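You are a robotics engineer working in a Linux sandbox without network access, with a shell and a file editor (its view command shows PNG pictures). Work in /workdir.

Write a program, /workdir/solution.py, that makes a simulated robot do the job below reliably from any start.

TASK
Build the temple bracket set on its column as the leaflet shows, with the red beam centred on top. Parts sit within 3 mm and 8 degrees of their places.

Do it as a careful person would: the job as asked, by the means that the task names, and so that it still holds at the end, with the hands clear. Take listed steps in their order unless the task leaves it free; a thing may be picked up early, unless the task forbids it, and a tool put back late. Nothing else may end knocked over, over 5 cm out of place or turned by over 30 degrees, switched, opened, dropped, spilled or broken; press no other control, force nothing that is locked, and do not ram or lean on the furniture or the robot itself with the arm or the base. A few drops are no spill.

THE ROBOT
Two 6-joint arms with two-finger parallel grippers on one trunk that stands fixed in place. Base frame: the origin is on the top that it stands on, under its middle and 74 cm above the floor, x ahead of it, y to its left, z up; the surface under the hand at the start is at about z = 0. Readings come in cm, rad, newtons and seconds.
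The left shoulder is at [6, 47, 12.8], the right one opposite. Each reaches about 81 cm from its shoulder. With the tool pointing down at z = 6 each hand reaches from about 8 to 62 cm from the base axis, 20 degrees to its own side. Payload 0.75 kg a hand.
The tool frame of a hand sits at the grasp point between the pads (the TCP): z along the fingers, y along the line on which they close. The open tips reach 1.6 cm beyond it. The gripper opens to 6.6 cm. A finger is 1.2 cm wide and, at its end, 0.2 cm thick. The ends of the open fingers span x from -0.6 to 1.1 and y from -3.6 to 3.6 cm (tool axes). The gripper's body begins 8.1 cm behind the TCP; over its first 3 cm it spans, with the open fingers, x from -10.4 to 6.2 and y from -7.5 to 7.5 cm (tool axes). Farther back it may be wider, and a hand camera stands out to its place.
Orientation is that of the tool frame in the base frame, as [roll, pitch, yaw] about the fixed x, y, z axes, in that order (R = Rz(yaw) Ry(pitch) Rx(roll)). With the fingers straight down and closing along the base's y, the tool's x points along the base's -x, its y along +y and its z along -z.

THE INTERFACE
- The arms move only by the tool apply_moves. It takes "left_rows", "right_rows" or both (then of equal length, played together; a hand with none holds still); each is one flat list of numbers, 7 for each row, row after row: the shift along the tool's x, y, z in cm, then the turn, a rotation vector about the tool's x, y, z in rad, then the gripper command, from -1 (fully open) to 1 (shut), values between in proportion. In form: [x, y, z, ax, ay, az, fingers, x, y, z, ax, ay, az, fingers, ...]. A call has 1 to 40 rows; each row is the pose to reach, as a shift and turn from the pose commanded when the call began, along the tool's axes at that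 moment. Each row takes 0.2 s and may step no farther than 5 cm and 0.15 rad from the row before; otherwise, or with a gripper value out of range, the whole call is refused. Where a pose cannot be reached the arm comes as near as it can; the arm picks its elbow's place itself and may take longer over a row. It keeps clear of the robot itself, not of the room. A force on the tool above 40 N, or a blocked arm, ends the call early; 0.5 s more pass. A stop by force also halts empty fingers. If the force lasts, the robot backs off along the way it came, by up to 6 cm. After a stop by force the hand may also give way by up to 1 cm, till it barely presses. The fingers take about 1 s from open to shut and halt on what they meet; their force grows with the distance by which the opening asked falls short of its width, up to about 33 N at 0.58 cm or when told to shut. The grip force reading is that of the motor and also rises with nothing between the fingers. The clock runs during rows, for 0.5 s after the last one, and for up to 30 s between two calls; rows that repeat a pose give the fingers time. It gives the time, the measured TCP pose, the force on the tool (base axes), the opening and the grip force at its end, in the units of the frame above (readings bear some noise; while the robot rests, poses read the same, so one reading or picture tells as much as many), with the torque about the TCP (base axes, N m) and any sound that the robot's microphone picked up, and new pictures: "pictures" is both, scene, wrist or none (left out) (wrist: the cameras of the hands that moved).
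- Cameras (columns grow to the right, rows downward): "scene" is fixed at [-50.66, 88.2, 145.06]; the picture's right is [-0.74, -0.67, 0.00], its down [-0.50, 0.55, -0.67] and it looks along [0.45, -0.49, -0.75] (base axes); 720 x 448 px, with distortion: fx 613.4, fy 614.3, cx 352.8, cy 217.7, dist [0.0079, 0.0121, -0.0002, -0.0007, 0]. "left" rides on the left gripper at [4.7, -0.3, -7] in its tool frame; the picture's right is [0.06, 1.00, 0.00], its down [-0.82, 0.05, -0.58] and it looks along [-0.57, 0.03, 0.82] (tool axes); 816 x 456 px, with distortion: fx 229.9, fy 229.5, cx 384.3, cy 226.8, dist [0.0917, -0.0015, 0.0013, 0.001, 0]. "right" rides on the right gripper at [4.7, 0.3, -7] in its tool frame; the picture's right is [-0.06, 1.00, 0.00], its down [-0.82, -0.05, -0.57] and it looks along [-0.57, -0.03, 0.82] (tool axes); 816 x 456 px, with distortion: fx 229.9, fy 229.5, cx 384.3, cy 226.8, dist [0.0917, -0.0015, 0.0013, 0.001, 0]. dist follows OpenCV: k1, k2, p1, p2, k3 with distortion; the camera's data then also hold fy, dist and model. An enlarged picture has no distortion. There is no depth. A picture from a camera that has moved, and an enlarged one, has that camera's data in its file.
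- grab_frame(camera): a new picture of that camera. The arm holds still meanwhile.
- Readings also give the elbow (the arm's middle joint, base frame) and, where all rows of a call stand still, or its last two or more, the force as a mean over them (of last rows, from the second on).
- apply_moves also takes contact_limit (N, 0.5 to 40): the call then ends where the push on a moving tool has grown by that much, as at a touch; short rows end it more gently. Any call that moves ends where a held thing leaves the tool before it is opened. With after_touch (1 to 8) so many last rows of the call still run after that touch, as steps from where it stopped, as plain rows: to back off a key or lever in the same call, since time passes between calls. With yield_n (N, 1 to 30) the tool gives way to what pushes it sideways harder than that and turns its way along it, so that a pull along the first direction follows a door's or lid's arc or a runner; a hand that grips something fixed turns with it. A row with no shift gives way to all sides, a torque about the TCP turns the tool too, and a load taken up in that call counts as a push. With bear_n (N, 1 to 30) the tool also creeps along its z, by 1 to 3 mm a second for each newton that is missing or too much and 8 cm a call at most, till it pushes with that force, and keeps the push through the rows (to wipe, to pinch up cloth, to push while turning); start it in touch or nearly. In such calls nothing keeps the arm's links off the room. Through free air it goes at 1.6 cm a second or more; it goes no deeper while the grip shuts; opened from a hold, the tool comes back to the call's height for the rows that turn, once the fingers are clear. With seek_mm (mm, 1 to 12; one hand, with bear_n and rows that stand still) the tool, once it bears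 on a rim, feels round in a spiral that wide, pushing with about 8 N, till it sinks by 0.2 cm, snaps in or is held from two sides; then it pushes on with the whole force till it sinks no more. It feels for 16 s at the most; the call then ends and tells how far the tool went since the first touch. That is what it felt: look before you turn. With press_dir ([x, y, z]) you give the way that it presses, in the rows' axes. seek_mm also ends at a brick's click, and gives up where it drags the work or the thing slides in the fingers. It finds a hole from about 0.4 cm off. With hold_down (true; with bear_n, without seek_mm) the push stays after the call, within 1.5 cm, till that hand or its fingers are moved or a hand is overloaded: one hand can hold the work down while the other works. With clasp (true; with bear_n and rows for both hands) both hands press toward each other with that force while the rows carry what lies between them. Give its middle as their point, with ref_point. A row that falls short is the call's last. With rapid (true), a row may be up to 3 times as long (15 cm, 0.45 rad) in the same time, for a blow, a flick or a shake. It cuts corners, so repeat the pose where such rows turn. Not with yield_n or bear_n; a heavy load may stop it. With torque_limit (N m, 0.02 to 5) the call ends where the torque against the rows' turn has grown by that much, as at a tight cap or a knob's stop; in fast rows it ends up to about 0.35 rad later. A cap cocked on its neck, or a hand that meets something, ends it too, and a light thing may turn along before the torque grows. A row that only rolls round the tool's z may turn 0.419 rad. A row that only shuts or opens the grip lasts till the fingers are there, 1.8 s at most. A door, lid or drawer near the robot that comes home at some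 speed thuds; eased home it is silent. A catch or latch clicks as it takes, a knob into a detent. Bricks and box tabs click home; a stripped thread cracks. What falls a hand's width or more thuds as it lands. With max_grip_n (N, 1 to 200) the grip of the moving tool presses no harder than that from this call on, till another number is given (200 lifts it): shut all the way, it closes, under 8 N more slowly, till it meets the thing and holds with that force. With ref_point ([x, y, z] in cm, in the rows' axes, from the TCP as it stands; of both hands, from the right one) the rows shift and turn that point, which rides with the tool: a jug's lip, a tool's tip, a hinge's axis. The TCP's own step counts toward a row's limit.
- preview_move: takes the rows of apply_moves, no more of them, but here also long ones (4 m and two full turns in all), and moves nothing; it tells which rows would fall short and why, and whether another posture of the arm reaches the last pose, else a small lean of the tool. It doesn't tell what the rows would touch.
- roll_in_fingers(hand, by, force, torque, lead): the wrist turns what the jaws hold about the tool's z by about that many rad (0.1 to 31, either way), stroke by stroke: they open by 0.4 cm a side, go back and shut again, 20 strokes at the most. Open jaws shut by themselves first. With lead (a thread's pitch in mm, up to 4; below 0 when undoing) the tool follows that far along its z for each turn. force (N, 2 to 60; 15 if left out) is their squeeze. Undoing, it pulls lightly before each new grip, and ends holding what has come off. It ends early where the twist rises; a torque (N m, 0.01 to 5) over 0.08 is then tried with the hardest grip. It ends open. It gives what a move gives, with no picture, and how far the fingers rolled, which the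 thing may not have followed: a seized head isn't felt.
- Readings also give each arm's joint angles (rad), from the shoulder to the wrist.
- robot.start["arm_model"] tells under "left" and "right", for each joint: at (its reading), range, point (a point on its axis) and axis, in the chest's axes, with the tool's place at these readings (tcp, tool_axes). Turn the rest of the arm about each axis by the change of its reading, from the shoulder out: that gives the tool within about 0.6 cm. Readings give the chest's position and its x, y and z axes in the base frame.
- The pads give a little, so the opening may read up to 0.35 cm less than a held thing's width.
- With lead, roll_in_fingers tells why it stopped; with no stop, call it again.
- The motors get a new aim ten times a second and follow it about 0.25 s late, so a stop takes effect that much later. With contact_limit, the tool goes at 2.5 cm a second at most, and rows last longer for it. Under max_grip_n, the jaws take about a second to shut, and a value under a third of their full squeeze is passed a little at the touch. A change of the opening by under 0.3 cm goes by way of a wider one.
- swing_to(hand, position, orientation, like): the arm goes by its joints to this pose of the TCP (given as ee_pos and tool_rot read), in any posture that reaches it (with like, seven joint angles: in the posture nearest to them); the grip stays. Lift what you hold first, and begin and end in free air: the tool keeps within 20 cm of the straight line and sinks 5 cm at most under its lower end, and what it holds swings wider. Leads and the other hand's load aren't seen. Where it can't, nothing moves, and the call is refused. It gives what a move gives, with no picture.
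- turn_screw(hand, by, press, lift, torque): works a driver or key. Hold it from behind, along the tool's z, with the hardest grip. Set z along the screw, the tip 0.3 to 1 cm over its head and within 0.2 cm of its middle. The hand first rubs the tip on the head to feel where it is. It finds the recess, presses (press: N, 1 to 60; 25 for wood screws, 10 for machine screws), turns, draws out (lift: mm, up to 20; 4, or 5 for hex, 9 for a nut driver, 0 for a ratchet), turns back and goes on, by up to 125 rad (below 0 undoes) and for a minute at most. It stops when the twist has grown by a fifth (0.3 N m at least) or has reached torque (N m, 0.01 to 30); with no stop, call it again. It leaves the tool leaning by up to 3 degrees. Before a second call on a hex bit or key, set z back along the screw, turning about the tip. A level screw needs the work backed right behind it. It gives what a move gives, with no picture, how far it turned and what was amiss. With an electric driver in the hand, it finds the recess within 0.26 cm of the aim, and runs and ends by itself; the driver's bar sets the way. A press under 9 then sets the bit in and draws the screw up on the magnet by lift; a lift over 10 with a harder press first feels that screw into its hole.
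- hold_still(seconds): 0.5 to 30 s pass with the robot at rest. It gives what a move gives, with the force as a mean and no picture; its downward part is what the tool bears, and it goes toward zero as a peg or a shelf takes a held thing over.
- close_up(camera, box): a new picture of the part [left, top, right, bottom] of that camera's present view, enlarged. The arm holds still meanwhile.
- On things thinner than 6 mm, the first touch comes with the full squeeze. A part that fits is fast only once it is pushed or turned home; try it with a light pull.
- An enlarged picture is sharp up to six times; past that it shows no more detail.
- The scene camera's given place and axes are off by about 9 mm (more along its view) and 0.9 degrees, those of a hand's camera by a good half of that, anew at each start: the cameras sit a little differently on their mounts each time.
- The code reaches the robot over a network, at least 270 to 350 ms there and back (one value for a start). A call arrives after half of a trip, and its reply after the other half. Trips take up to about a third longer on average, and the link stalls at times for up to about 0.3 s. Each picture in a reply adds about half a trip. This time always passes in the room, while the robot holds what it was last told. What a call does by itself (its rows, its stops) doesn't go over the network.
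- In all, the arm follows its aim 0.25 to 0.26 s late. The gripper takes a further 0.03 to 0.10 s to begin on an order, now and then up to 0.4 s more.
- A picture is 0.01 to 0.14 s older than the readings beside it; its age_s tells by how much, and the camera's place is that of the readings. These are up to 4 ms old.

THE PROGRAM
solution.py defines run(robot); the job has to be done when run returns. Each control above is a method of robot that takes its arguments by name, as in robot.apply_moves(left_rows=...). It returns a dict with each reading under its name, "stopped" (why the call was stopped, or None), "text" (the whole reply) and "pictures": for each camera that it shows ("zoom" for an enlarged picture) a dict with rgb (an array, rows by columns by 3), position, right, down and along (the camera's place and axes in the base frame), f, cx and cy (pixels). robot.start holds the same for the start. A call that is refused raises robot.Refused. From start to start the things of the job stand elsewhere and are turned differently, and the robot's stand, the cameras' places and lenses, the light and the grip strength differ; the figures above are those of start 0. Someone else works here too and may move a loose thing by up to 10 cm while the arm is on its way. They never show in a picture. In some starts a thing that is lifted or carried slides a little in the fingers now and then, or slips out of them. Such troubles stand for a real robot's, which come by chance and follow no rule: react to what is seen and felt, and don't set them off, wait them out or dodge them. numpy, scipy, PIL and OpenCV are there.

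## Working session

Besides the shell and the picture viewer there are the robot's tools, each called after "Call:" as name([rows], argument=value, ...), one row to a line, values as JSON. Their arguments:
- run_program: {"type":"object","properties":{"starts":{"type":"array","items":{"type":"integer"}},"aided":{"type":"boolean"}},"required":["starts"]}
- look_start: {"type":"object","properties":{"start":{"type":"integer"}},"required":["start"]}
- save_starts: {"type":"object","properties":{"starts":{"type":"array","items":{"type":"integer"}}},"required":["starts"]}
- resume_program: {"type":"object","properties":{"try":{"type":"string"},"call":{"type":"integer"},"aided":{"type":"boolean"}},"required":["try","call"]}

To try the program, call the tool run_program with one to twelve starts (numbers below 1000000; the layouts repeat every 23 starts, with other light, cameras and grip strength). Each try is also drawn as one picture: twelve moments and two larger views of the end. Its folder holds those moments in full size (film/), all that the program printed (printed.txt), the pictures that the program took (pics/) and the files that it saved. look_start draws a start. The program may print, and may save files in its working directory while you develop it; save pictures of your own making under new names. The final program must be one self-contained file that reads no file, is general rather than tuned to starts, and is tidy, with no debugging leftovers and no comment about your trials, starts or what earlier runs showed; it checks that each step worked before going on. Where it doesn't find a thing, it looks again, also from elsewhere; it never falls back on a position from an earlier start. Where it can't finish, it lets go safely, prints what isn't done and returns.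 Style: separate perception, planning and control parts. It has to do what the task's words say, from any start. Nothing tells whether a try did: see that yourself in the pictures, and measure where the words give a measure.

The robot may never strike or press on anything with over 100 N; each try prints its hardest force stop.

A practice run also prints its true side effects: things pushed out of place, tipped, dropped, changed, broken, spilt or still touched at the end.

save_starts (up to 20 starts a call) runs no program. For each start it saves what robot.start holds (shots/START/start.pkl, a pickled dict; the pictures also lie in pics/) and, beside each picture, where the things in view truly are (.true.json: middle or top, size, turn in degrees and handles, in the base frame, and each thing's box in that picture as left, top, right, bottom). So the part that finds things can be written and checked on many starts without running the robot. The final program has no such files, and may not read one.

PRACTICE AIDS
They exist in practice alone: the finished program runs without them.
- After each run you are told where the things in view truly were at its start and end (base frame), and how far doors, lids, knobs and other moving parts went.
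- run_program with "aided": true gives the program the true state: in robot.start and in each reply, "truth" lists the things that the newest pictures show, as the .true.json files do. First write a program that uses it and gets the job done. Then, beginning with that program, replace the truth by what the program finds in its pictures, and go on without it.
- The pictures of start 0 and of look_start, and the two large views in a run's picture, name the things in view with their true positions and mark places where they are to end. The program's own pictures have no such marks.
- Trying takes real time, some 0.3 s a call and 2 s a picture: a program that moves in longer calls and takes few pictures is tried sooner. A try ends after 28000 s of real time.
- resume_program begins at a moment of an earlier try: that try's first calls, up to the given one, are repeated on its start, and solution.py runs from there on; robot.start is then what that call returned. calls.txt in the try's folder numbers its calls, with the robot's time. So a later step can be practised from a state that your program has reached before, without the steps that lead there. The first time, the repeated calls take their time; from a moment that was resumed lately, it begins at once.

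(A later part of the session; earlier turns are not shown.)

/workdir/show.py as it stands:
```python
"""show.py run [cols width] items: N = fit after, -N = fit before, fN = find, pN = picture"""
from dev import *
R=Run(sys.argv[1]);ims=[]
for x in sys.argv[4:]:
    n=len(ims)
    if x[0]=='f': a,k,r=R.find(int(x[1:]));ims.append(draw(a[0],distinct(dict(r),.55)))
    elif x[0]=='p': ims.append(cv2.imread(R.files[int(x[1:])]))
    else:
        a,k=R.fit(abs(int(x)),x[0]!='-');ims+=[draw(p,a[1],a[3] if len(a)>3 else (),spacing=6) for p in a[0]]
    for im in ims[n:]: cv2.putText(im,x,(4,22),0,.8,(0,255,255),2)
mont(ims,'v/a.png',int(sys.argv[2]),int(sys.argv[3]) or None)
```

```bash
cd /workdir && cat src/h_arm.py; cat lg.py; python3 st.py 035_start192
```

```text
# ======================================================================
# Control: one arm
# ======================================================================


class Setback(Exception):
    """Something did not go as planned; the job goes on from what is seen then."""


def camera_pose(data):
    axes = np.array([data["right"], data["down"], data["along"]]).T
    return pose(data["position"], Rotation.from_matrix(axes).as_matrix())


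def enlarged(robot, name, camera, box):
    reply = robot.close_up(camera=name, box=[float(edge) for edge in box])
    return Picture(reply["pictures"]["zoom"], camera)


class Arm:
    """Moves one hand. It works in true poses, which pictures keep apart from the read ones.

    Friction holds each joint until its command leads by a certain angle, so commands are given
    that lead, and joints that are to stay are commanded to the middle of that dead band.
    """

    def __init__(self, robot, side):
        self.robot, self.side = robot, side
        self.command = self.reading = self.pose_in(robot.start)
        self.tool = Body(HAND_SHAPE, self.reading)
        lens = robot.start["pictures"][side]
        self.camera = Body(None, inverse(self.reading) @ camera_pose(lens), self.tool)
        self.full_view = Picture(lens, self.camera)
        self.fingers = [Body(shape, parent=self.tool) for shape in FINGERS.values()]
        self.width = FULL_OPENING
        self.slack = np.zeros(6)  # how far each joint's dead band lies off its model
        self.travelled = 100.0  # since the hand's pose was last seen
        self.errors_seen = []
        self.held = None
        self.take_in(robot.start)

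    def pose_in(self, reply):
        """The hand's pose from the joint angles, which are read with less noise than the pose itself."""
        return tool_at(self.side, np.delete(reply[f"{self.side}_joint angles"], 2) * JOINT_SIGNS[self.side])

    def take_in(self, reply):
        error, before = self.error, self.reading
        self.reading = self.pose_in(reply)
        self.tool.local = moved(self.reading, error)
        self.travelled += length(difference(self.reading, before) * (1, 1, 1, 15, 15, 15))
        self.opening = reply[f"{self.side}_opening"]
        for side, finger in zip(FINGERS, self.fingers):
            finger.local = pose((0, side * self.opening / 2, 0))

    @property
    def error(self):
        return difference(self.tool.local, self.reading)

    @property
    def joints(self):
        return joints_for(self.side, self.reading)

    @property
    def doubt(self):
        """The likely error of the hand's pose."""
        return np.repeat([min(0.05 + 0.025 * self.travelled, 0.6), min(0.004 + 0.0015 * self.travelled, 0.03)], 3)

    def confirm(self):
        """Notes that a picture has just shown where the hand is."""
        self.travelled = 0.0
        self.errors_seen.append((self.reading, self.error))

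    def expect_error_at(self, target):
        """Takes on the error last seen in poses like this one."""
        if self.errors_seen:
            poses, errors = zip(*self.errors_seen)
            unlike = np.array([length(difference(target, seen) * (1, 1, 1, 8, 8, 3)) for seen in poses])
            weights = np.exp((unlike.min() - unlike) / 4) * np.linspace(0.1, 1, len(poses))
            self.tool.local = moved(self.reading, np.average(errors, axis=0, weights=weights))

    def reading_for(self, target):
        return moved(target, -self.error)

    def bodies(self):
        return [self.tool, *self.fingers, *link_bodies(self.side, self.joints)]

    def outline_points(self):
        points = [finger_points(max(self.opening, self.width)), HAND_POINTS]
        if self.held:
            points.append(carry(self.held.local, grid(zip(self.held.shape.low, self.held.shape.high), 3.3)))
        return np.concatenate(points)

    def grasp(self):
        return Grasp(inverse(self.held.local), self.opening, 0, True)

    def holds_sideways(self):
        return abs(self.held.local[1, 2]) > 0.7

    def look(self, top=0.0, bottom=0.66):
        """A picture of a band of the hand camera's view."""
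        width, height = self.full_view.size
        half = (bottom - top) * width / 2
        middle = np.clip(self.full_view.centre[0], half, width - half)
        return enlarged(self.robot, self.side, self.camera,
                        [middle - half, top * height, middle + half, bottom * height])

    def lead(self, joints, way):
        """How far the command must lead each joint to move it that way, or to leave it (way 0)."""
        reach = UPPER_ARM * np.sin(joints[1] + BEND) + FOREARM * np.sin(joints[1] + joints[2])
        band = np.array([2.7, max(0.42 * reach, 9), 7, 4.3, 4.7, 3]) / 1000
        return self.slack + band * (way - np.array([0, 1.15, 0.9, 0, 0, 0]))

    def rows(self, commands):
        grip = 1 - 2 * self.width / FULL_OPENING
        return {f"{self.side}_rows": [float(value) for command in commands
                                      for value in (*offset_from(command, self.command), grip)]}

    def refuses(self, target, opening):
        """Whether the robot would keep the hand, opened so far, from a pose as being too near to its base."""
        reading = shifted(self.reading_for(target), 0.03 * (SHOULDER[self.side] - target[:3, 3]) * (1, 1, 0))
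        if clearance(carry(reading, np.r_[finger_points(opening), HAND_POINTS]), BERTHS).min() > 1:
            return False
        if self.width != opening:
            self.set_fingers(opening)
        path = densify(np.array([self.joints, joints_for(self.side, reading)]), 0.3)
        return "fall short" in self.robot.preview_move(**self.rows(links(self.side, path)[2]))["text"]

    def conclude(self, reply, command):
        self.command = command
        self.take_in(reply)
        if reply["stopped"]:
            self.command = self.reading
            raise Setback(f"the {self.side} arm was stopped: {reply['stopped']}")

    def send(self, commands):
        for first in range(0, len(commands), 40):
            batch = commands[first:first + 40]
            reply = self.robot.apply_moves(**self.rows(batch))
            self.conclude(reply, batch[-1])
            if "out of reach" in reply["text"]:  # the commanded pose is then unknown
                self.swing(self.joints + self.lead(self.joints, 0))

    def swing(self, joints):
        aim = tool_at(self.side, joints)
        self.conclude(self.robot.swing_to(hand=self.side, position=aim[:3, 3].tolist(),
                                          orientation=Rotation.from_matrix(aim[:3, :3]).as_euler("xyz").tolist(),
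                                          like=np.insert(joints * JOINT_SIGNS[self.side], 2, 0).tolist()), aim)

    def turn_joints(self, turn):
        """A move of a few millimetres. Going by the joints lands far more exactly than rows do."""
        before, way = self.joints, np.sign(turn)
        aim = before + turn + self.lead(before, way)
        try:
            self.swing(aim)
        except self.robot.Refused:
            return self.send(list(links(self.side, densify(np.array([joints_for(self.side, self.command), aim]), 0.03))[2]))
        shortfall = before + turn - self.joints
        followed = ((self.joints - before) * way > 0.002) | (shortfall * way >= 0)
        self.slack += np.clip(0.2 * shortfall * followed, -0.001, 0.001)

    def follow(self, path, pace):
        """Goes along rows of joint angles at the given number of cm a row."""
        aims = [joints_for(self.side, self.command)]
        for start, end in zip(path, path[1:]):
            way = np.clip((end - start) / 0.002, -1, 1)
            aims += [start + self.lead(start, way), end + self.lead(end, way)]
        commands = [self.command]
        for leg in (aims[:2], aims[1:]):
            poses = links(self.side, densify(np.array(leg), 0.006))[2]
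            for here, following in zip(poses, poses[1:]):
                step = difference(following, commands[-1])
                if length(step[:3]) > pace or length(step[3:]) > 0.14:
                    commands.append(here)
            commands.append(poses[-1])
        self.send(commands[1:])

    def slide_to(self, target, pace=1.5):
        """Moves the hand straight to a pose."""
        step = difference(self.reading_for(target), self.reading)
        shares = np.linspace(0, 1, int(length(step[:3]) / 3) + 2)
        path = [joints_for(self.side, moved(self.reading, share * step)) for share in shares]
        if np.abs(np.diff(path, axis=0)).max() > 1.5:
            raise Setback(f"the {self.side} wrist is at its limit")
        self.follow(np.maximum(path, (-4, -4, BEND + 0.12, -4, -4, -4)), pace)

    def travel_to(self, target, obstacles):
        self.expect_error_at(target)
        path = find_path(self, joints_for(self.side, self.reading_for(target)), obstacles + BERTHS)
        if path is None:
            raise Setback(f"no free way for the {self.side} arm")
        self.follow(path, 4.5)
        if length(target[:3, 3] - self.tool.pose[:3, 3]) > 2.5:
            raise Setback(f"the {self.side} arm fell short")

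    def fine_turn(self, target, point, tolerance):
        """The turn of the joints toward a target, judged at a point in the tool's frame. Each joint
        that moves lands a little at random, so only those move that do more good than harm."""
        poses = links(self.side, self.joints + 1e-4 * np.eye(7, 6, -1))[2] @ pose(point)
        slopes = np.array([difference(other, poses[0]) for other in poses[1:]]).T / 1e-4
        scatter = np.c_[np.linalg.pinv(slopes) * np.repeat([0.025, 0.001], 3), 0.0006 * np.eye(6)]
        wanted = difference(target @ pose(point), self.tool.pose @ pose(point)) / tolerance
        options = []
        for chosen in itertools.product((0, 1), repeat=6):
            effect = slopes * chosen / tolerance[:, None]
            turn = np.linalg.solve(effect.T @ effect + 300 * np.eye(6), effect.T @ wanted)
            options.append((((effect @ turn - wanted) ** 2).sum() + 300 * turn @ turn + ((effect @ scatter) ** 2).sum(), turn))
        return min(options, key=lambda option: option[0])[1]

    def nudge(self, target, point, tolerance, tries=1):
        """Closes in on a target. Joints swing in arcs, so a longer way is gone in pieces."""
        for _ in range(tries + 12):
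            turn = self.fine_turn(target, point, tolerance)
            if not tries or not turn.any():
                break
            pieces = np.ceil(np.abs(turn).max() / 0.07)
            self.turn_joints(turn / pieces)
            tries -= pieces == 1

    def shoulder_turn(self, rise):
        return -rise / ((self.tool.pose[:3, 3] - SHOULDER[self.side]) @ rot_z(self.joints[0])[:, 0])

    def heave(self, rise):
        """Lifts or lowers the hand by the shoulder alone, so that it cannot stray sideways."""
        self.turn_joints(self.shoulder_turn(rise) * np.eye(6)[1])

    def heaved(self, frame, rise):
        """Where a frame that rides on the hand gets to by a heave."""
        turn = rot(rot_z(self.joints[0])[:, 1] * self.shoulder_turn(rise))
        return pose(SHOULDER[self.side], turn) @ shifted(frame, -SHOULDER[self.side])

    def set_fingers(self, width):
        self.width = min(width, FULL_OPENING)
        self.send([self.command])


"""lg.py run from_regex n [flags: m=matches s=slip e=err t=take details]"""
import sys,re,glob
d=glob.glob('/workdir/runs/'+sys.argv[1])[0];F=sys.argv[4] if len(sys.argv)>4 else '';n=int(sys.argv[3]);on=0;fit=''
for l in open(d+'/log.txt'):
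    on=on or re.search(sys.argv[2],l)
    if not on: continue
    w=l.split()
    if len(w)>2 and re.match(r'fit\d',w[2]): fit='#'+w[2][3:]+(' '+' '.join(w[5:-1]) if 'm' in F else '');continue
    l=' '.join(w[1:])
    if 't' not in F and re.search(r'sight|find\d|opening',l): continue
    if ' off ' in l or ' sight ' in l:
        l=l.split(' ',1)[1].replace('off ','')+' '+fit
        if 'e' not in F: l=re.sub(r'err \[.*?\] ','',l)
        if 's' not in F: l=re.sub(r'slip \[.*?\] ','',l)
    print(re.sub(r'(?<![\d])0\.','.',l)[:230]);n-=1
    if n<=0: break
035_start192 L2 [c30 SLIP] L 1r+ 2r+ 3l++ 4r+ 5r+ 6r+ 7r+ sd 8r+ 9l++ 10r+ sd 11r anchor [c592 the right arm fell short] 11r anchor [c595 the right arm fell short] sd 11r anchor [c620 the right arm fell short] 11r anchor [c623 the right arm fell short] sd 11r+ 12r+ 13r+ END 1023.1 c764 cpu125
```

```bash
cd /workdir && ls runs/035_start147 | head; cat devlayer.py | head -150
```

```text
calls.txt
dev.pkl
film
film.png
log.txt
pics
printed.txt
solution.py


# ---------------- dev layer (never in the final program) ----------------
import pickle, time, traceback, io, os
_L=open('log.txt','w');_S={'t':0,'n':0,'fits':[],'calls':0,'pics':[],'B':None}
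def _log(*a): _L.write('%6.1f c%d '%(_S['t'],_S['calls'])+' '.join(map(str,a))+'\n');_L.flush()
def _v(v): return '['+' '.join('%.2f'%x for x in v[:3])+'|'+' '.join('%.1f'%np.degrees(x) for x in v[3:])+']'
def _nm(b): return ''.join(w[0] for w in b.kind.name.split()) if hasattr(b,'kind') else 'x'
_SH={id(o):(n,) for n,o in list(globals().items()) if isinstance(o,(Shape,Kind)) or (isinstance(o,type) and o.__module__==Body.__module__)}
_SH.update({id(k.shape):('KINDS',i) for i,k in enumerate(KINDS)});_SH.update({id(v):('FINGERS',k) for k,v in FINGERS.items()})
class _P(pickle.Pickler):
    def persistent_id(s,o):
        if id(o) in _SH: return _SH[id(o)]
        if isinstance(o,np.ndarray) and o.size>100000: return ('rgb',)
        if isinstance(o,_Robot): return ('robot',)
def _dump(o):
    b=io.BytesIO();_P(b).dump(o);return b.getvalue()
class _Robot:
    def __init__(s,r): s.r=r;s.start=r.start;s.Refused=r.Refused
    def __getattr__(s,n):
        def f(**k):
            try: r=getattr(s.r,n)(**k)
            except s.Refused as e: _log('REFUSED',n,e);raise
            if 'out of reach' in r['text'] and n!='preview_move': _log('ANCHOR')
            _S['calls']+=1;_S['t']=r.get('t',_S['t'])
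            if r.get('stopped') or 'ound' in r['text']: _log('REPLY',r.get('stopped'),[l for l in r['text'].split('\n') if 'ound' in l])
            if r.get('truth'): _S['truth']=r['truth']
            return r
        return f
def _wrap(owner,name,after=None,before=None):
    f=owner[name] if isinstance(owner,dict) else getattr(owner,name)
    def g(*a,**k):
        if before: before(*a,**k)
        r=f(*a,**k)
        if after: after(r,*a,**k)
        return r
    owner.__setitem__(name,g) if isinstance(owner,dict) else setattr(owner,name,g)
def _pic(r,robot,name,*a): r.number=_S['n'];r.name=name;_S['n']+=1
_wrap(globals(),'enlarged',_pic)
def _bf0(*a,**k): _S['pre']=_dump((a,k));_S['t0']=time.process_time()
def _bf1(r,*a,**k):
    _log(' fit%d'%len(_S['fits']),'p',*[p.number for p in a[0]],' '.join('%s %d:%.2f'%(_nm(b),m.samples,m.border) for b,m in r.items() if m.samples or b is a[1][-1]),'%.1fs'%(time.process_time()-_S['t0']))
    _S['fits'].append((_S['pre'],_dump((a,k))))
_wrap(globals(),'best_fit',_bf1,_bf0)
def _fp(r,*a,**k):
    _log(' find%d'%len(_S['pics']),'p',a[0].number,'; '.join('%s %.2f (%.1f %.1f %.0f t%.0f)'%(_nm(p),s,*p.pose[:2,3],np.degrees(yaw_of(p.pose)),np.degrees(tilt_of(p.pose))) for p in distinct(r,.55) for s in [r[p]]));_S['pics'].append(_dump((a,k,r)))
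_wrap(globals(),'find_parts',_fp)
def _ss(r,s,arm,part,*a,**k):
    st=STEPS[min(len(s.built),len(STEPS)-1)];seat=seat_of(st,s.built)
    o=min((offset_from(part.pose,f) for f in alike_poses(part.kind,seat)),key=lambda o:abs(o[5]))
    _log('   off',_v(o),'err',_v(arm.error),*(('slip',_v(difference(part.local,part.expected))) if arm.held else ()))
_wrap(Bench,'sight_structure',_ss)
_wrap(Bench,'sight',lambda r,s,arm,part,*a:_log('   sight',r,'tool',_v(offset_from(arm.tool.pose,part.pose@_S['move'].tool)),'err',_v(arm.error)))
_wrap(Bench,'measure_room',lambda r,s:_log('room',[b.pose[:2,3].round(1).tolist() for b in s.room[:3]],len(s.room)))
def _tk(s,m):
    _S['move']=m;g=m.grasp.tool
    _log('TAKE',m.arm.side,_nm(m.part),m.part.pose[:3,3].round(1),'tilt %.0f'%np.degrees(tilt_of(m.part.pose)),'cost %.1f lean %.0f roll %.0f at'%(m.cost,np.degrees(np.arcsin(g[2,0])),np.degrees(length(difference(m.tool,g)[3:]))),carry(g,PAD).round(1),'spot',None if m.spot is None else m.spot[:2,3])
_wrap(Builder,'take',lambda r,s,m:_log('  opening',m.arm.opening),_tk)
_wrap(Builder,'insert',None,lambda s,arm,step,*a:_log('INSERT',STEPS.index(step),arm.side))
_wrap(Builder,'set_down',None,lambda s,arm,*a:_log('SETDOWN',arm.side))
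_wrap(Builder,'inspect',lambda r,s,arm,step:_log('INSPECT',STEPS.index(step),True,_v(offset_from(s.bench.built[-1].pose,s.bench.built[0].pose@step.place))))
_wrap(Joining,'line_up',None,lambda s,l,p:_log('LINEUP %.2f'%l,p))
_wrap(Builder,'hand_over',None,lambda s,arm,*a:_log('HANDOVER',arm.side))
_wrap(Joining,'dips_past',lambda r,s,l:_log('DIP %.2f'%l,r))
_wrap(Lapping,'slide_to_cheek',lambda r,s:_log('SLID',_v(s.offset())))
_wrap(Builder,'advance',None,lambda s,*a:_S.setdefault('states',{}).__setitem__(_S['calls'],_dump(s)))
_wrap(Arm,'turn_joints',lambda r,s,t:_S.setdefault('moves',[]).append(dict(c=_S['calls'],side=s.side,before=_S['jb'],after=s.joints,cmd=joints_for(s.side,s.command),turn=t,way=np.sign(t),slack=s.slack.copy(),held=_nm(s.held))),lambda s,t:_S.__setitem__('jb',s.joints))
_wrap(Bench,'sight_structure',None,lambda s,*a:_S.setdefault('sights',[]).append((_S['calls'],_S['n'],_dump((s,a)))))
_wrap(Arm,'confirm',lambda r,s:_S.setdefault('seen',[]).append(dict(c=_S['calls'],side=s.side,joints=s.joints,err=s.error,held=bool(s.held))))
_wrap(Setback,'__init__',None,lambda s,*a:_log('SETBACK',*a))
_run=run
def run(robot):
    try: _run(_Robot(robot))
    except Exception: _log(traceback.format_exc());print(traceback.format_exc()[-900:])
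    finally:
        _log('END cpu %.0f'%time.process_time());pickle.dump({k:_S.get(k) for k in('fits','pics','states','moves','seen','sights')},open('dev.pkl','wb'))
def _fa(r,*a):
    _log('ASKEW%d'%len(_S['pics']),'p',a[0][0].number,_nm(Part(a[1],np.eye(4))),'; '.join('%.2f %s t%.0f'%(s,p.middle.round(1),np.degrees(tilt_of(p.pose))) for p,s in r.items()));_S['pics'].append(_dump((a,{},r)))
_wrap(globals(),'find_askew',_fa)
_wrap(Builder,'look_at',None,lambda s,p:_log('LOOK',p.round(1),[_nm(Part(k,np.eye(4))) for k in s.bench.missing()]))
```

```bash
cd /workdir && python3 lg.py 035_start147 'INSERT 11' 75 s | cut -c1-150
```

```text
c624 INSERT 11 right
[-.27 -.47 3.07|-.4 .5 -1.2] slip [-.03 -.01 .03|.4 .3 .4] #337
[-.09 -.04 1.44|-.4 .7 -.2] slip [-.04 -.00 .04|.3 .4 .4] #340
c630 LINEUP .60 (0, 0)
[-.25 -.04 .69|-1.7 2.3 .0] slip [-.03 -.00 .04|.3 .4 .4] #343
[-.15 -.10 .74|-1.2 1.6 -.6] slip [-.04 -.00 .05|.3 .4 .5] #346
[-.24 -.05 .82|-1.3 1.9 -.2] slip [-.04 -.01 .05|.3 .5 .4] #351
[.08 .01 .88|-1.1 .9 -.1] slip [-.04 -.01 .05|.4 .4 .4] #356
[.03 -.03 .93|-.5 .6 -.2] slip [-.04 -.00 .05|.3 .4 .4] #359
[-.09 .02 .17|-.9 .7 -.5] slip [-.04 -.00 .04|.4 .4 .4] #364
[-.32 -.02 .96|-.4 .8 -.4] slip [-.04 -.00 .05|.3 .5 .5] #367
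c668 DIP .60 False
c668 LINEUP .60 (0, 0)
[-.02 -.04 .97|-.0 -.7 -.4] slip [-.04 -.01 .04|.4 .4 .5] #370
[-.16 .03 .39|-.4 -.9 -.2] slip [-.04 -.00 .03|.4 .4 .4] #375
[-.00 .04 .51|-.0 -.8 -.2] slip [-.04 -.01 .05|.4 .5 .4] #378
c683 DIP .60 False
c683 LINEUP .60 (0, 0)
[-.32 -.05 .88|-.6 -.1 .1] slip [-.04 -.00 .05|.3 .4 .4] #381
[.09 .13 .90|-.5 -1.3 .2] slip [-.04 -.00 .04|.4 .4 .5] #384
[-.01 -.02 1.10|-.4 -1.4 -.2] slip [-.04 -.01 .04|.4 .5 .4] #387
[-.05 .03 .56|-.8 -1.5 -.1] slip [-.03 -.00 .03|.4 .4 .5] #392
[-.16 .04 .61|-.7 -1.0 -.2] slip [-.04 -.00 .04|.3 .5 .5] #395
c711 DIP .60 False
c711 LINEUP .60 (.15, 0)
[.19 -.03 .88|-1.2 -2.0 .1] slip [-.04 -.01 .04|.4 .5 .5] #398
[.17 -.02 .82|-1.6 -2.5 .2] slip [-.03 -.00 .03|.4 .4 .5] #403
[.32 -.02 .91|-1.6 -2.8 .5] slip [-.04 -.00 .04|.4 .5 .5] #408
c725 DIP .60 False
c725 LINEUP .60 (-.15, 0)
[-.23 .04 .64|-.5 -1.4 .1] slip [-.03 -.00 .04|.4 .5 .5] #411
[-.24 -.03 .75|-1.2 -1.1 .1] slip [-.04 -.00 .05|.4 .5 .5] #414
[-.20 -.06 1.06|-1.4 -.8 -.3] slip [-.04 -.01 .05|.4 .5 .4] #417
[-.29 .03 .22|-2.1 -.6 -.2] slip [-.04 -.00 .04|.4 .6 .5] #424
[-.17 -.01 1.03|-1.9 -.7 -.0] slip [-.04 -.01 .04|.5 .5 .4] #429
c749 DIP .60 False
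c749 LINEUP .60 (0, .12)
[.07 .07 .88|-1.4 -1.4 -.4] slip [-.04 -.00 .04|.4 .5 .5] #432
[.01 -.02 1.11|-1.0 -1.9 -.3] slip [-.04 -.01 .04|.4 .6 .5] #435
[.11 .20 .89|-.8 -2.0 -.0] slip [-.04 -.01 .05|.4 .5 .5] #438
[-.11 .09 .90|-1.0 -1.3 .1] slip [-.04 -.01 .05|.5 .5 .5] #441
[.03 .07 .92|-1.0 -1.6 .1] slip [-.04 -.01 .05|.5 .6 .5] #444
[-.24 .04 .34|-1.2 -2.7 -.1] slip [-.03 -.01 .03|.5 .5 .5] #451
[-.19 .06 .94|-.7 -2.3 -.0] slip [-.04 -.01 .05|.5 .6 .5] #454
c786 DIP .60 False
c786 LINEUP .60 (0, -.12)
[-.11 -.17 1.00|-.7 -2.0 -.3] slip [-.04 -.01 .05|.5 .6 .5] #457
[.05 -.23 .96|-.8 -2.4 -.2] slip [-.04 -.01 .05|.5 .6 .5] #460
[.02 -.14 .94|-1.2 -1.7 -.2] slip [-.04 -.01 .05|.5 .5 .5] #463
[-.13 .02 .32|-2.5 -4.3 .3] slip [-.04 -.01 .05|.5 .6 .5] #470
[-.04 -.00 1.04|-.2 -1.5 .4] slip [-.04 -.01 .04|.5 .5 .5] #477
c806 DIP .60 False
c806 LINEUP .60 (.3, 0)
[.25 -.04 .92|-.6 -2.9 .2] slip [-.04 -.01 .04|.5 .5 .5] #480
[-.30 .05 .69|-1.4 -6.6 .7] slip [-.04 -.01 .04|.4 .6 .5] #487
[.06 .06 .79|-1.3 -6.7 .5] slip [-.04 -.01 .04|.5 .5 .5] #492
c819 DIP .60 False
c819 LINEUP .60 (-.3, 0)
[-.35 .08 1.04|.1 -3.1 .8] slip [-.04 -.00 .05|.4 .6 .6] #499
[-.31 .06 1.02|-.4 -2.4 .2] slip [-.04 -.00 .05|.4 .6 .5] #504
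[.10 -.11 1.01|1.2 -.8 .5] slip [-.04 -.01 .04|.4 .6 .4] #511
[-.14 -.05 .43|1.5 1.1 -.3] slip [-.03 -.00 .05|.4 .7 .5] #516
[-.25 -.05 .26|1.0 1.3 .1] slip [-.04 -.00 .05|.4 .6 .4] #519
[-.17 -.04 .61|1.5 1.4 .4] slip [-.04 -.00 .05|.4 .7 .5] #522
[-.46 -.02 .69|2.2 2.5 .0] slip [-.03 -.00 .05|.4 .6 .6] #525
[-.51 .01 .35|1.9 2.8 -.1] slip [-.04 -.01 .05|.4 .6 .5] #530
c862 DIP .60 True
[-.12 -.00 .18|1.1 1.5 -.0] slip [-.04 -.01 .03|.5 .5 .5] #537
[-.14 -.02 .01|.6 -1.5 .7] #542
c870 INSPECT 11 True [-.18 -.05 .06|-.0 .0 .4]
c870 TAKE right sb [ 18.3 -14.4 -. ] tilt 0 cost 2.5 lean -20 roll 0 at [. . 1.6] spot None
c885 INSERT 12 right
[-.25 .01 3.50|.6 -.9 .9] slip [-.02 -.01 -.03|.2 .6 -.3] #550
[-.01 .04 1.71|.4 -.4 .0] slip [-.01 -.01 -.05|.1 .6 -.5] #553
c891 LINEUP .60 (0, 0)
```

```bash
cd /workdir && python3 lg.py 035_start192 'INSPECT 10' 40 e | cut -c1-200; sed -n 590,597p runs/035_start192/calls.txt | cut -c1-400
```

```text
c550 INSPECT 10 True [.01 .03 .00|.0 .0 -.1]
c552 TAKE right sb [ 31.6 -29.2 -. ] tilt 0 cost 30.4 lean 0 roll 0 at [. . 1.6] spot [13. 2.5]
c567 SETDOWN right
c574 TAKE right sb [ 21.4 -45.7 -. ] tilt 0 cost 17.6 lean 40 roll 0 at [. . 1.6] spot None
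c590 INSERT 11 right
c590 ANCHOR
c592 SETBACK the right arm fell short
c593 INSERT 11 right
c593 ANCHOR
c595 SETBACK the right arm fell short
c596 SETDOWN right
c603 TAKE right sb [25.6 2.6 . ] tilt 0 cost 13.9 lean 40 roll 0 at [. . 1.6] spot None
c618 INSERT 11 right
c618 ANCHOR
c620 SETBACK the right arm fell short
c621 INSERT 11 right
c621 ANCHOR
c623 SETBACK the right arm fell short
c624 SETDOWN right
c631 TAKE right sb [18.1 -5. . ] tilt 0 cost 20.5 lean 40 roll 0 at [. . 1.6] spot None
c646 INSERT 11 right
[-.47 -.60 3.54|-.5 .5 -.1] err [.24 -.20 .19|4.2 1.3 -2.1] #317
[.12 -.14 1.47|-.1 .5 -.1] err [.25 -.19 .25|4.5 1.2 -2.1] #320
c652 LINEUP .60 (0, 0)
[-.00 -.16 .71|.1 1.0 -.4] err [.28 -.28 .20|4.4 1.2 -2.2] #325
[-.03 -.03 .73|.9 .5 .1] err [.29 -.27 .19|4.5 1.3 -2.2] #330
[-.10 .02 .04|.5 1.0 -.0] err [.21 -.28 .06|4.3 1.3 -2.2] #335
c667 DIP .60 True
[-.07 -.04 .01|-1.6 -.4 .3] err [.16 -.24 .20|4.3 1.4 -1.8] #338
c672 INSPECT 11 True [-.09 -.12 -.02|.0 .0 .0]
c672 TAKE right sb [12.2 2.5 . ] tilt 0 cost .3 lean -10 roll 0 at [. . 1.6] spot None
c686 INSERT 12 right
[.24 -.34 3.45|.8 .7 -.0] err [-.11 .09 -.15|4.3 1.4 -2.5] #344
[.07 -.03 1.82|-.3 .1 -.3] err [-.14 .04 .02|4.4 1.3 -2.9] #347
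c692 LINEUP .60 (0, 0)
[-.06 -.02 1.22|-.6 .5 -.1] err [-.17 .09 .04|4.5 1.4 -2.8] #350
[.16 .09 .87|-.4 -.1 -.0] err [-.15 .07 -.04|4.3 1.4 -2.9] #353
[.04 .01 .98|-.4 .1 -.2] err [-.14 .06 .00|4.3 1.4 -2.8] #356
[-.02 -.03 .16|.2 -.7 -.2] err [-.12 .07 -.07|4.3 1.4 -2.9] #361
c714 DIP .60 True
590 780.0 s apply_moves
591 782.3 s apply_moves
592 783.4 s swing_to
593 784.5 s apply_moves
594 785.8 s apply_moves
595 786.8 s swing_to
596 787.9 s apply_moves
597 796.8 s apply_moves
```

```bash
cd /workdir && cat src/f_kin.py src/g_plan.py
```

```text
# ======================================================================
# Planning: kinematics
# ======================================================================

SIDES = ("left", "right")
SHOULDER = {"left": np.array([6, 47, 12.8]), "right": np.array([6, -47, 12.8])}
JOINT_SIGNS = {"left": np.array([-1, 1, 1, -1, 1, -1]), "right": np.ones(6)}
UPPER_ARM, FOREARM, HAND, BEND = 30.585, 30.0, 19.97, 0.196
LOWEST = np.array([-3.0, -1.7, 0.1, -2.9, 0.15, -2.95])
HIGHEST = np.array([3.0, 1.17, 3.0, 2.9, 2.12, 2.95])
FULL_OPENING = 6.6
DOWN = np.diag([-1.0, 1.0, -1.0])


def links(side, joints):
    """Elbows, wrists and tool poses for rows of joint angles."""
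    waist, shoulder, elbow = np.transpose(joints)[:3]
    upper = Rotation.from_euler("ZY", np.c_[waist, shoulder + BEND])
    fore = Rotation.from_euler("ZY", np.c_[waist, shoulder + elbow])
    hand = (fore * Rotation.from_euler("ZYZ", np.asarray(joints)[:, 3:])).as_matrix()
    elbows = SHOULDER[side] + upper.apply(UPPER_ARM * UP)
    wrists = elbows + fore.apply(FOREARM * UP)
    tools = np.tile(np.eye(4), (len(hand), 1, 1))
    tools[:, :3, :3], tools[:, :3, 3] = hand, wrists + HAND * hand[:, :, 2]
    return elbows, wrists, tools


def tool_at(side, joints):
    return links(side, [joints])[2][0]


def stretch(side, tool):
    """Distance from the shoulder to the wrist."""
    return length(tool[:3, 3] - HAND * tool[:3, 2] - SHOULDER[side])


def joints_for(side, tool):
    """Joint angles for a tool pose, elbow up. Out of reach, the arm points straight at it."""
    wrist = tool[:3, 3] - HAND * tool[:3, 2] - SHOULDER[side]
    span = np.clip(length(wrist), 1, UPPER_ARM + FOREARM - 1e-3)
    lift = np.arccos((UPPER_ARM ** 2 + span ** 2 - FOREARM ** 2) / (2 * UPPER_ARM * span))
    fold = np.arccos((UPPER_ARM ** 2 + FOREARM ** 2 - span ** 2) / (2 * UPPER_ARM * FOREARM))
    waist = np.arctan2(wrist[1], wrist[0])
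    shoulder = np.arctan2(length(wrist[:2]), wrist[2]) - lift - BEND
    elbow = np.pi - fold + BEND
    rest = (rot_z(waist) @ rot_y(shoulder + elbow)).T @ tool[:3, :3]
    return np.array([waist, shoulder, elbow, np.arctan2(rest[1, 2], rest[0, 2]),
                     np.arccos(np.clip(rest[2, 2], -1, 1)), np.arctan2(rest[2, 1], -rest[2, 0])])


# ======================================================================
# Planning: clearance and paths
# ======================================================================

TABLE = Body(block((-50, 150), (-200, 200), (-20, 0)))
MAST = Body(Shape([Solid(round_taper([(5.5, 0), (5, 6)])),
                   Solid([(x - 0.26 * (z - 6), y, z) for x, y, z in round_taper([(3.5, 6), (3, 60)])]),
                   Solid(cuboid((-17, -3), (-7, 7), (57, 68)))]))
BASE_SHAPE = Shape([Solid(round_taper([(10.5, 0), (10.5, 1.5)])), Solid(round_taper([(7, 0), (7, 8), (5.5, 16)]))])
BERTH_SHAPE = Shape([Solid(round_taper([(13, 0), (13, 5)])), Solid(round_taper([(10.5, 6), (5.5, 15)]))])
BASES = [Body(BASE_SHAPE, pose(SHOULDER[side] * (1, 1, 0))) for side in SIDES]
BERTHS = [Body(BERTH_SHAPE, base.pose) for base in BASES]  # within these the robot may refuse to go
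HAND_SHAPE = Shape([Solid(cuboid(*box)) for box in HAND_BOXES])
LINK_SHAPE = block((-3.2, 3.2), (-4.2, 4.2), (-2, 33))


def grid(box, spacing):
    return cuboid(*(np.linspace(low, high, int((high - low) / spacing) + 2) for low, high in box))


HAND_POINTS = np.array([point for box in HAND_BOXES for point in grid(box, 3.2)])


def finger_points(opening):
    sections = [(1.6, -0.3, 0.8, 0.2), (0.7, -0.55, 0.9, 0.55), (-0.2, -0.87, 1.07, 0.97),
                (-1.5, -1.4, 1.4, 1.55), (-3, -2.1, 2.1, 2.1), (-5, -2.9, 2.9, 2.3)]
    return np.array([(x, side * (opening / 2 + y), z) for z, back, front, outer in sections
                     for x in (back, front) for y in (0, outer) for side in (-1, 1)])


def link_bodies(side, joints):
    """The upper arm and the forearm."""
    waist = rot_z(joints[0])
    return [Body(LINK_SHAPE, pose(SHOULDER[side], waist @ rot_y(joints[1] + BEND))),
            Body(LINK_SHAPE, pose(links(side, [joints])[0][0], waist @ rot_y(joints[1] + joints[2])))]


def carry_all(frames, points):
    frames = np.asarray(frames)
    return points @ frames[:, :3, :3].transpose(0, 2, 1) + frames[:, None, :3, 3]


def clearance(points, obstacles, limit=4.0):
    flat = points.reshape(-1, 3)
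    result = np.full(len(flat), limit)
    extent = cuboid(*((axis.min(), axis.max()) for axis in flat.T))
    for body in obstacles:
        into_body = inverse(body.pose)
        corners = carry(into_body, extent)
        if (corners.min(0) < body.shape.high + limit).all() and (corners.max(0) > body.shape.low - limit).all():
            result = np.minimum(result, body.shape.distance(carry(into_body, flat), limit))
    return result.reshape(points.shape[:-1])


def arm_clearance(arm, joints, points, obstacles):
    """For rows of joint angles: the clearance of points on the tool, then of the forearm and the upper arm."""
    elbows, wrists, tools = links(arm.side, joints)
    tools[:, :3, 3] += arm.error[:3]
    tools[:, :3, :3] = rot(arm.error[3:]) @ tools[:, :3, :3]
    spots = carry_all(tools, points)
    upper = (elbows - SHOULDER[arm.side])[:, None] / UPPER_ARM
    from_shoulder = spots - SHOULDER[arm.side]
    beside = from_shoulder - upper * np.clip((from_shoulder * upper).sum(-1, keepdims=True), 0, UPPER_ARM)
    forearm = elbows[:, None] + np.linspace(0, 1, 7)[:, None] * (wrists - elbows)[:, None]
    bends = SHOULDER[arm.side] + Rotation.from_euler("ZY", np.asarray(joints)[:, :2]).apply(UPPER_ARM * UP)
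    return np.c_[np.minimum(clearance(spots, obstacles), length(beside) - 2.5),
                 clearance(forearm, obstacles, 8.0).min(1) - 4, clearance(bends, obstacles, 10.0) - 6]


def densify(path, step):
    """Joint angles along a path, no more than the step apart."""
    return np.concatenate([path[:1]] + [np.linspace(start, end, int(np.abs(end - start).max() / step) + 2)[1:]
                                        for start, end in zip(path, path[1:])])


def detour(side, start, goal, share, boldness):
    """A random posture above the way from start to goal."""
    shares = np.clip(share + RANDOM.normal(0, 0.5 * boldness * RANDOM.random(), 6), -0.2, 1.2)
    joints = start + shares * (goal - start)
    tool = shifted(tool_at(side, joints), [*RANDOM.normal(0, 4 * boldness, 2), RANDOM.uniform(0, 22)])
    outward = rot_z(joints[0])[:, 0]
    for _ in range(30):
        tool = shifted(tool, -outward * (stretch(side, tool) > 57.5))
    return np.clip(np.r_[joints_for(side, tool)[:5], joints[5]], LOWEST, HIGHEST)


def find_path(arm, goal, obstacles):
    """Joint angles that lead to the goal well clear of everything, or None."""
    start, points = arm.joints, arm.outline_points()
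    marks = np.r_[points, [-HAND * UP] * 2]  # the wrist stands for the two links
    ends = carry_all(links(arm.side, [start, goal])[2], marks)
    end_gaps = arm_clearance(arm, [start, goal], points, obstacles)

    def shortfall(joints):
        spots = carry_all(links(arm.side, joints)[2], marks)
        needed = np.minimum(0.75 * end_gaps, end_gaps - 0.2)[:, None] + 0.12 * length(spots - ends[:, None])
        return (np.minimum(needed.min(0), 3.5) - arm_clearance(arm, joints, points, obstacles)).max()

    def effort(path):
        return length(np.diff(path, axis=0) * (1.6, 1.6, 1.2, 1, 1, 0.8)).sum()

    least, best = 1.5, None
    for boldness in np.linspace(0.2, 2.4, 12):
        paths = [np.array([start, detour(arm.side, start, goal, 0.1, boldness),
                           detour(arm.side, start, goal, 0.9, boldness), goal]) for _ in range(24)]
        for path in sorted([np.array([start, goal])] + paths, key=effort):
            lack = shortfall(densify(path, 0.3))
            if lack < least:
                lack = shortfall(densify(path, 0.05))
            if lack <= 0:
                return path
            if lack < least:
                least, best = lack, path
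    return best


# ======================================================================
# Planning: grasps, seats and places to pass a part on
# ======================================================================

PAD = np.array([0.25, 0, 1.0])  # the middle of the pads' grip, in the tool's frame
HOPELESS = 100.0


@dataclass(eq=False)
class Grasp:
    tool: np.ndarray  # in the part's frame
    width: float
    cost: float
    builds: bool  # whether the camera sees enough of the joint to build with it

    @property
    def opening(self):
        """How far the fingers are open on their way around the part."""
        return min(self.width + 1.4, FULL_OPENING)


def grasps_of(kind):
    """Grips are (turn of the hand, place between the pads, width, cost, fit for building)."""
    if kind is SMALL_BLOCK:
        by_one_ear = [(0, (0, aside, 2.15), 0.59, 10, False) for aside in (-1.255, 1.255)]
        grips = [(0, (0, 0, 1.6), 3.1, 0, True), (np.pi / 2, (0, 0, 1), 3.1, 4, True)] + by_one_ear
    elif kind is LARGE_BLOCK:
        grips = [(turn, (0, 0, 1.6), 5.7, 0, True) for turn in (0, np.pi / 2)]
    else:
        building = {SHORT_REDDISH: [(2.1, 2.15, 0.3), (4.0, 1.7, 0)], SHORT_BLACK: [(2.1, 2.15, 0), (4.0, 1.7, 0.3)],
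                    LONG_REDDISH: [(2.3, 1.6, 0)], LONG_BLACK: [(2.5, 1.7, 0), (3.4, 1.8, 0.3)],
                    BEAM: [(2.8, 1.2, 0)]}[kind]
        grips = [(0, (along, 0, height), 1.8, cost, True) for along, height, cost in building]
        grips += [(0, (along, 0, 1.3 if kind is BEAM else 1.6), 1.8, (along / 4) ** 2, False)
                  for along in (-6.5, -4, -2.2, 4.5, 6.5) if abs(along) < kind.shape.high[0] - 2.4]
    best_lean = {LARGE_BLOCK: -0.45, SMALL_BLOCK: -0.1}.get(kind, 0)  # lets the camera see under a block
    return [Grasp(upright(0, 0, 0, turn + flip) @ pose(place, rot_y(lean) @ DOWN) @ pose(-PAD),
                  width, cost + ((lean - best_lean) / 0.4) ** 2, builds)
            for turn, place, width, cost, builds in grips
            for flip in (0, np.pi) for lean in np.radians(np.arange(-50, 51, 10))]


def righting_grasps_of(kind):
    """Grips on a part that has fallen over. A block is taken with the hand leaning toward its top,
    so that leaning the other way rights it. A long part is taken by whichever faces stand upright."""
    if kind.material == WOOD:
        height, width = 1.6 if kind is LARGE_BLOCK else 1.15, 2 * kind.shape.high[1]
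        return [Grasp(upright(0, 0, height, turn) @ pose(rotation=rot_y(lean) @ DOWN) @ pose(-PAD),
                      width, 15 * abs(lean), False)
                for turn in np.arange(4) * np.pi / 2 for lean in np.radians(np.arange(-175, 181, 5))]
    height = min(kind.shape.high[2], ARM_HEIGHT)
    return [Grasp(upright(0, 0, height / 2, flip) @ pose((along, 0, 0), rot_x(roll) @ rot_y(lean) @ DOWN)
                  @ pose(-PAD - (0, 0, 0.1)), height if roll else 1.8, (lean / 0.4) ** 2, False)
            for flip in (0, np.pi) for along in (-2.8, 2.8) for roll in (-np.pi / 2, 0, np.pi / 2)
            for lean in np.radians(np.arange(-40, 41, 10))]


GRASPS = {kind: grasps_of(kind) for kind in KINDS if kind is not COLUMN}
RIGHTING_GRASPS = {kind: righting_grasps_of(kind) for kind in GRASPS}


def grasps_at(kind, frame):
    return (RIGHTING_GRASPS if fallen(frame) else GRASPS)[kind]


def way_out(tool, rise):
    """The poses through which a hand leaves a part: up along the pads' faces, then back."""
    upward = UP - tool[2, 1] * tool[:3, 1]
    raised = shifted(tool, rise * upward)
    return raised, shifted(raised @ pose((0, 0, -5)), upward)


def pose_costs(arm, tools, openings, obstacles, rise):
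    """How awkward each tool pose is, with the way out of it."""
    costs = np.full(len(tools), HOPELESS)
    error = arm.error
    readings = [moved(tool, -error) for tool in tools]
    spans = np.array([stretch(arm.side, shifted(reading, rise * UP)) for reading in readings])
    possible = (spans < 59.6) & (np.array(tools)[:, 2, 2] < -0.5)
    for opening in set(openings):
        chosen = np.flatnonzero(possible & (np.array(openings) == opening))
        if not chosen.size:
            continue
        joints = np.array([joints_for(arm.side, reading) for index in chosen
                           for reading in (readings[index], *way_out(readings[index], rise))])
        room = np.minimum(joints - LOWEST, HIGHEST - joints).reshape(len(chosen), -1).min(1)
        points = np.r_[finger_points(opening), HAND_POINTS]
        doubt = np.minimum(0.1 + 0.075 * np.r_[length(points - (0, 0, 1.6)), HAND, HAND], 1)
        gap = (arm_clearance(arm, joints, points, obstacles) / doubt).reshape(len(chosen), -1).min(1)
        berth = clearance(carry_all(readings, points)[chosen], BERTHS).min(1)
        costs[chosen] = (4 * ramp(spans[chosen], 56, 59.6) ** 2 + 5 * ramp(room, 0.15, 0) ** 2
                         + 12 * ramp(gap, 3, 0) ** 3 + 12 * ramp(berth, 1, -2)
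                         + HOPELESS * ((room < 0) | (gap < 0) | (berth < -2)))
    return costs


def pick_options(arm, kind, frame, obstacles, rolls=(0,)):
    """For each grasp: the cost of taking the part with it, and the tool's pose for that.

    Beside a wall the hand may come in rolled; the part then rights itself between the pads.
    """
    grasps = grasps_at(kind, frame)
    tools = [frame @ grasp.tool @ pose(PAD, rot_x(roll)) @ pose(-PAD) for roll in rolls for grasp in grasps]
    openings = [grasp.opening - 0.2 for grasp in grasps] * len(rolls)
    costs = pose_costs(arm, tools, openings, obstacles, 2.5).reshape(len(rolls), -1)
    costs += 14 * np.abs(rolls)[:, None] + [grasp.cost for grasp in grasps]
    return costs.min(0), [tools[roll * len(grasps) + index] for index, roll in enumerate(costs.argmin(0))]


def place_costs(arm, kind, frame, grasps, obstacles, rise):
    """Costs of setting a part down, for each of the alike poses and each grasp."""
    tools = [target @ grasp.tool for target in alike_poses(kind, frame) for grasp in grasps]
    openings = [grasp.width + 0.6 for grasp in grasps] * (len(tools) // len(grasps))
    return pose_costs(arm, tools, openings, obstacles, rise).reshape(-1, len(grasps))


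def viewpoint(arms, point, obstacles, covers):
    """An arm, and a pose from which its camera sees a point past the covers."""
    options = []
    spots = point + np.array(cuboid((-1.5, 1.5), (-1.5, 1.5), [0.5]))
    for arm in arms:
        heading = np.arctan2(*(point - SHOULDER[arm.side])[1::-1])
        whims = RANDOM.normal(size=(500, 4)) * np.linspace(0, 1.6, 500)[:, None]
        tools = [pose(point, rot_z(heading) @ rot([0.3 * aside, 0.5 * outward, 0]) @ rot_z(spin) @ DOWN)
                 @ pose((2, 0, min(4 * nearer - 17, -9))) for aside, outward, spin, nearer in whims]
        costs = (whims ** 2).sum(1) + pose_costs(arm, tools, [FULL_OPENING] * len(tools), obstacles, 0)
        costs += 50 * ramp(clearance(carry_all(tools, arm.outline_points()), obstacles, 7.0).min(1), 7, 0) ** 2
        for index in np.argsort(costs)[:150]:
            eye = carry(tools[index], arm.camera.local[:3, 3])
            options.append((costs[index] + 20 * np.mean(cast(covers, eye, spots - eye)[0] < 1), arm, tools[index]))
    return min(options, key=lambda option: option[0])


def seat_of(step, built):
    """Where a step's part fits the parts built so far as they really sit."""
    def implied(number):
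        return built[number].pose @ inverse(STEPS[number].place) @ step.place

    nominal = implied(0)
    offset = offset_from(implied(step.base), nominal)
    if step.kind is SMALL_BLOCK:
        return moved(nominal, np.r_[nominal[:3, :3] @ offset[:3], 0, 0, offset[5]])
    if step.across:
        along = np.array([(inverse(step.place) @ STEPS[number].place)[0, 3] for number in step.across])
        aside = np.array([offset_from(built[number].pose, nominal)[1] for number in step.across])
        offset[1] = aside.mean()
        offset[5] = (along @ aside + offset[5]) / (along @ along + 1)
    if step.along:
        offset[0] = np.mean([offset_from(built[number].pose, nominal)[0] for number in step.along])
    return nominal @ upright(*offset[:3], offset[5] - np.clip(offset[5], -0.003, 0.003))


@dataclass
class Move:
    """A part is taken by an arm. If there is a spot, it is to be set down there."""
    cost: float
    arm: object
    part: Part
    grasp: Grasp
    tool: np.ndarray  # in the part's frame, as the hand comes in
    spot: np.ndarray = None
    uses: int = 0  # how often the hand has tried to go on with this grip


class Planner:
    """Chooses how a part gets to its seat, given what stands where."""

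    def __init__(self, arms, fixed, parts, step, seat):
        self.arms, self.fixed, self.parts, self.kind = arms, fixed, parts, step.kind
        self.centre = (seat @ inverse(step.place))[:2, 3]
        grasps = GRASPS[self.kind]
        unfit = np.array([HOPELESS * (not grasp.builds) for grasp in grasps])
        self.building = {arm: place_costs(arm, self.kind, seat, grasps, fixed, step.entry + 2).min(0) + unfit
                         for arm in arms}

    def around(self, part):
        return self.fixed + [other for other in self.parts if other is not part]

    def plan(self, parts, whim):
        """The best move for any one of the parts. The whim stirs the costs, to try other ways."""
        parts = [part for part in parts if fallen(part.pose)] or parts
        takings = {}
        for part, arm in itertools.product(parts, self.arms):
            costs, tools = pick_options(arm, self.kind, part.pose, self.around(part))
            if 4 < costs.min() < 1.3 * HOPELESS:
                costs, tools = pick_options(arm, self.kind, part.pose, self.around(part), (0, -0.17, 0.17, -0.34, 0.34))
            costs += 10 * ramp(length(part.pose[:2, 3] - self.centre), 10, 22) * (len(parts) > 1)  # first those in the way
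            takings[part, arm] = costs + whim * RANDOM.random(len(costs)), tools
        best = min((self.cheapest(part, arm, *taking, self.further(arm, part.pose))
                    for (part, arm), taking in takings.items()), key=lambda move: move.cost)
        floor = min(costs.min() for costs, _ in takings.values()) + min(map(min, self.building.values()))
        if best.cost < floor + 6:
            return best
        part = min(takings, key=lambda key: takings[key][0].min())[0]
        for relay in self.relays(part, {arm: takings[part, arm] for arm in self.arms}, whim):
            best = min(best, relay, key=lambda move: move.cost)
            if best.cost < floor + 4:
                break
        return best

    def cheapest(self, part, arm, costs, tools, further, spot=None):
        grasps, index = grasps_at(self.kind, part.pose), np.argmin(costs + further)
        while costs[index] < HOPELESS and arm.refuses(tools[index], grasps[index].opening):
            costs[index] += HOPELESS
            index = np.argmin(costs + further)
        return Move((costs + further)[index], arm, part, grasps[index], inverse(part.pose) @ tools[index], spot)

    def further(self, arm, frame):
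        return 0 if fallen(frame) else self.building[arm]

    def onward(self, spot, around):
        """The cost of going on with a part that has been set down at a spot."""
        return min((pick_options(arm, self.kind, spot, around)[0] + self.further(arm, spot)).min() for arm in self.arms)

    def relays(self, part, takings, whim):
        """Moves to free spots from which the part can be built in."""
        around = self.around(part)
        givers = [arm for arm, (costs, _) in takings.items() if costs.min() < HOPELESS]
        for crowding, spot in self.free_spots(around, givers) if givers else []:
            onward = self.onward(spot, around)
            for arm in givers if onward < HOPELESS else []:
                setting = place_costs(arm, self.kind, spot, GRASPS[self.kind], around, 4).min(0)
                yield self.cheapest(part, arm, *takings[arm],
                                    setting + onward + crowding + 3 + whim * RANDOM.random(), spot)

    def spot_for_held(self, arm):
        """Where the part in a hand is best set down, as nearly upright as the hand can lean."""
        hanging = DOWN @ arm.held.local[:3, :3]
        axis = np.cross(hanging[:, 2], UP)
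        tilt = np.arctan2(length(axis), hanging[2, 2])
        righting = min(tilt, 0.7) if self.kind.material == WOOD else tilt * (not arm.holds_sideways())
        rest = resting(self.kind.shape, rot(axis * righting / (length(axis) + 1e-9)) @ hanging)
        around, options = self.around(arm.held), []
        for crowding, stand in self.free_spots(around, [arm]):
            for spot in (stand @ rest, stand @ upright(0, 0, 0, np.pi) @ rest):
                options.append((crowding + place_costs(arm, self.kind, spot, [arm.grasp()], around, 4).min(), spot))
        cost, spot = min(sorted(options, key=lambda option: option[0])[:16],
                         key=lambda option: option[0] + 0.5 * min(self.onward(option[1], around), HOPELESS))
        return spot if cost < HOPELESS else None

    def handover(self, giver):
        """A pose in the air for a part held sideways, and the move by which the other hand takes it there."""
        part, taker = giver.held, next(arm for arm in self.arms if arm is not giver)
        frames = [upright(*RANDOM.uniform((12, -12, 7, 0), (46, 12, 30, 2 * np.pi)))
                  @ pose(rotation=rot_x(RANDOM.choice((-1, 1)) * RANDOM.uniform(0.7, 0.87))) for _ in range(1200)]
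        frames = [frame for frame in frames if frame[:2, 2] @ SHOULDER[taker.side][:2] > 22]
        tools = [frame @ inverse(part.local) for frame in frames]
        costs = pose_costs(giver, tools, [FULL_OPENING] * len(tools), self.around(part), 3)
        costs += 0.1 * np.array(frames)[:, 2, 3]
        costs += HOPELESS * (clearance(carry_all(tools, giver.outline_points()), self.around(part)).min(1) < 3)
        grasps = [grasp for grasp in GRASPS[self.kind] if not grasp.builds]
        options = []
        for index in np.argsort(costs)[:25]:
            hand = [Body(body.shape, tools[index] @ inverse(giver.tool.pose) @ body.pose)
                    for body in (giver.tool, *giver.fingers)]
            taking = pose_costs(taker, [frames[index] @ grasp.tool for grasp in grasps], [4.0] * len(grasps),
                                self.around(part) + hand, 3) + [grasp.cost for grasp in grasps]
            grasp = grasps[taking.argmin()]
            options.append((frames[index], Move(costs[index] + taking.min(), taker, part, grasp, grasp.tool)))
        return min(options, key=lambda option: option[1].cost)

    def free_spots(self, around, givers, count=30):
        """Varied poses on the table, with room around them and near to a giver and a builder."""
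        shape = self.kind.shape
        spots = np.array([upright(x, y, 0, yaw) for x in np.arange(8, 54, 2.5) for y in np.arange(-45, 25, 2.5)
                          for yaw in np.arange(0, self.kind.period - 0.01, np.pi / 12)])
        footprint = np.array(grid([*zip(shape.low[:2], shape.high[:2]), (1.5, 1.5)], 2.5))[::2]
        gaps = clearance(carry_all(spots, footprint), [body for body in around if body is not TABLE]).min(1)
        crowding = 4 * ramp(gaps, 4, 1) ** 2 + HOPELESS * (gaps < 1.2)

        def strain(arm):
            away = spots[:, :2, 3] - SHOULDER[arm.side][:2]
            lengthwise = np.abs((away * spots[:, :2, 0]).sum(1)) / length(away)
            return (np.maximum(length(away) - 47 - 6 * lengthwise, 0) / 5) ** 2 + 4 * ramp(length(away), 32, 18)

        rank = (crowding + np.min([strain(arm) for arm in givers], axis=0)
                + np.min([strain(arm) + self.building[arm].min() for arm in self.arms], axis=0))
        order = np.argsort(rank + RANDOM.random(len(rank)))[:count]
        return [(crowding[index], spots[index]) for index in order if rank[index] < HOPELESS]
```

```bash
cd /workdir && grep -n "TAKE" runs/035_start147/log.txt | tail -4; python3 show.py 035_start147 2 700 364 424 403 542
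```

```text
491: 715.9 c562 TAKE right sb [ 27.2 -41.8   0. ] tilt 0 cost 11.8 lean -30 roll 0 at [0.  0.  1.6] spot None
537: 772.2 c608 TAKE right sb [ 25.  -18.8  -0. ] tilt 0 cost 16.8 lean -40 roll 0 at [0.  0.  1.6] spot None
825:1052.0 c870 TAKE right sb [ 18.3 -14.4  -0. ] tilt 0 cost 2.5 lean -20 roll 0 at [0.  0.  1.6] spot None
859:1103.4 c905 TAKE right rb [ 47.6 -23.6   0. ] tilt 0 cost 3.2 lean 30 roll 0 at [-2.8  0.   1.2] spot None
```

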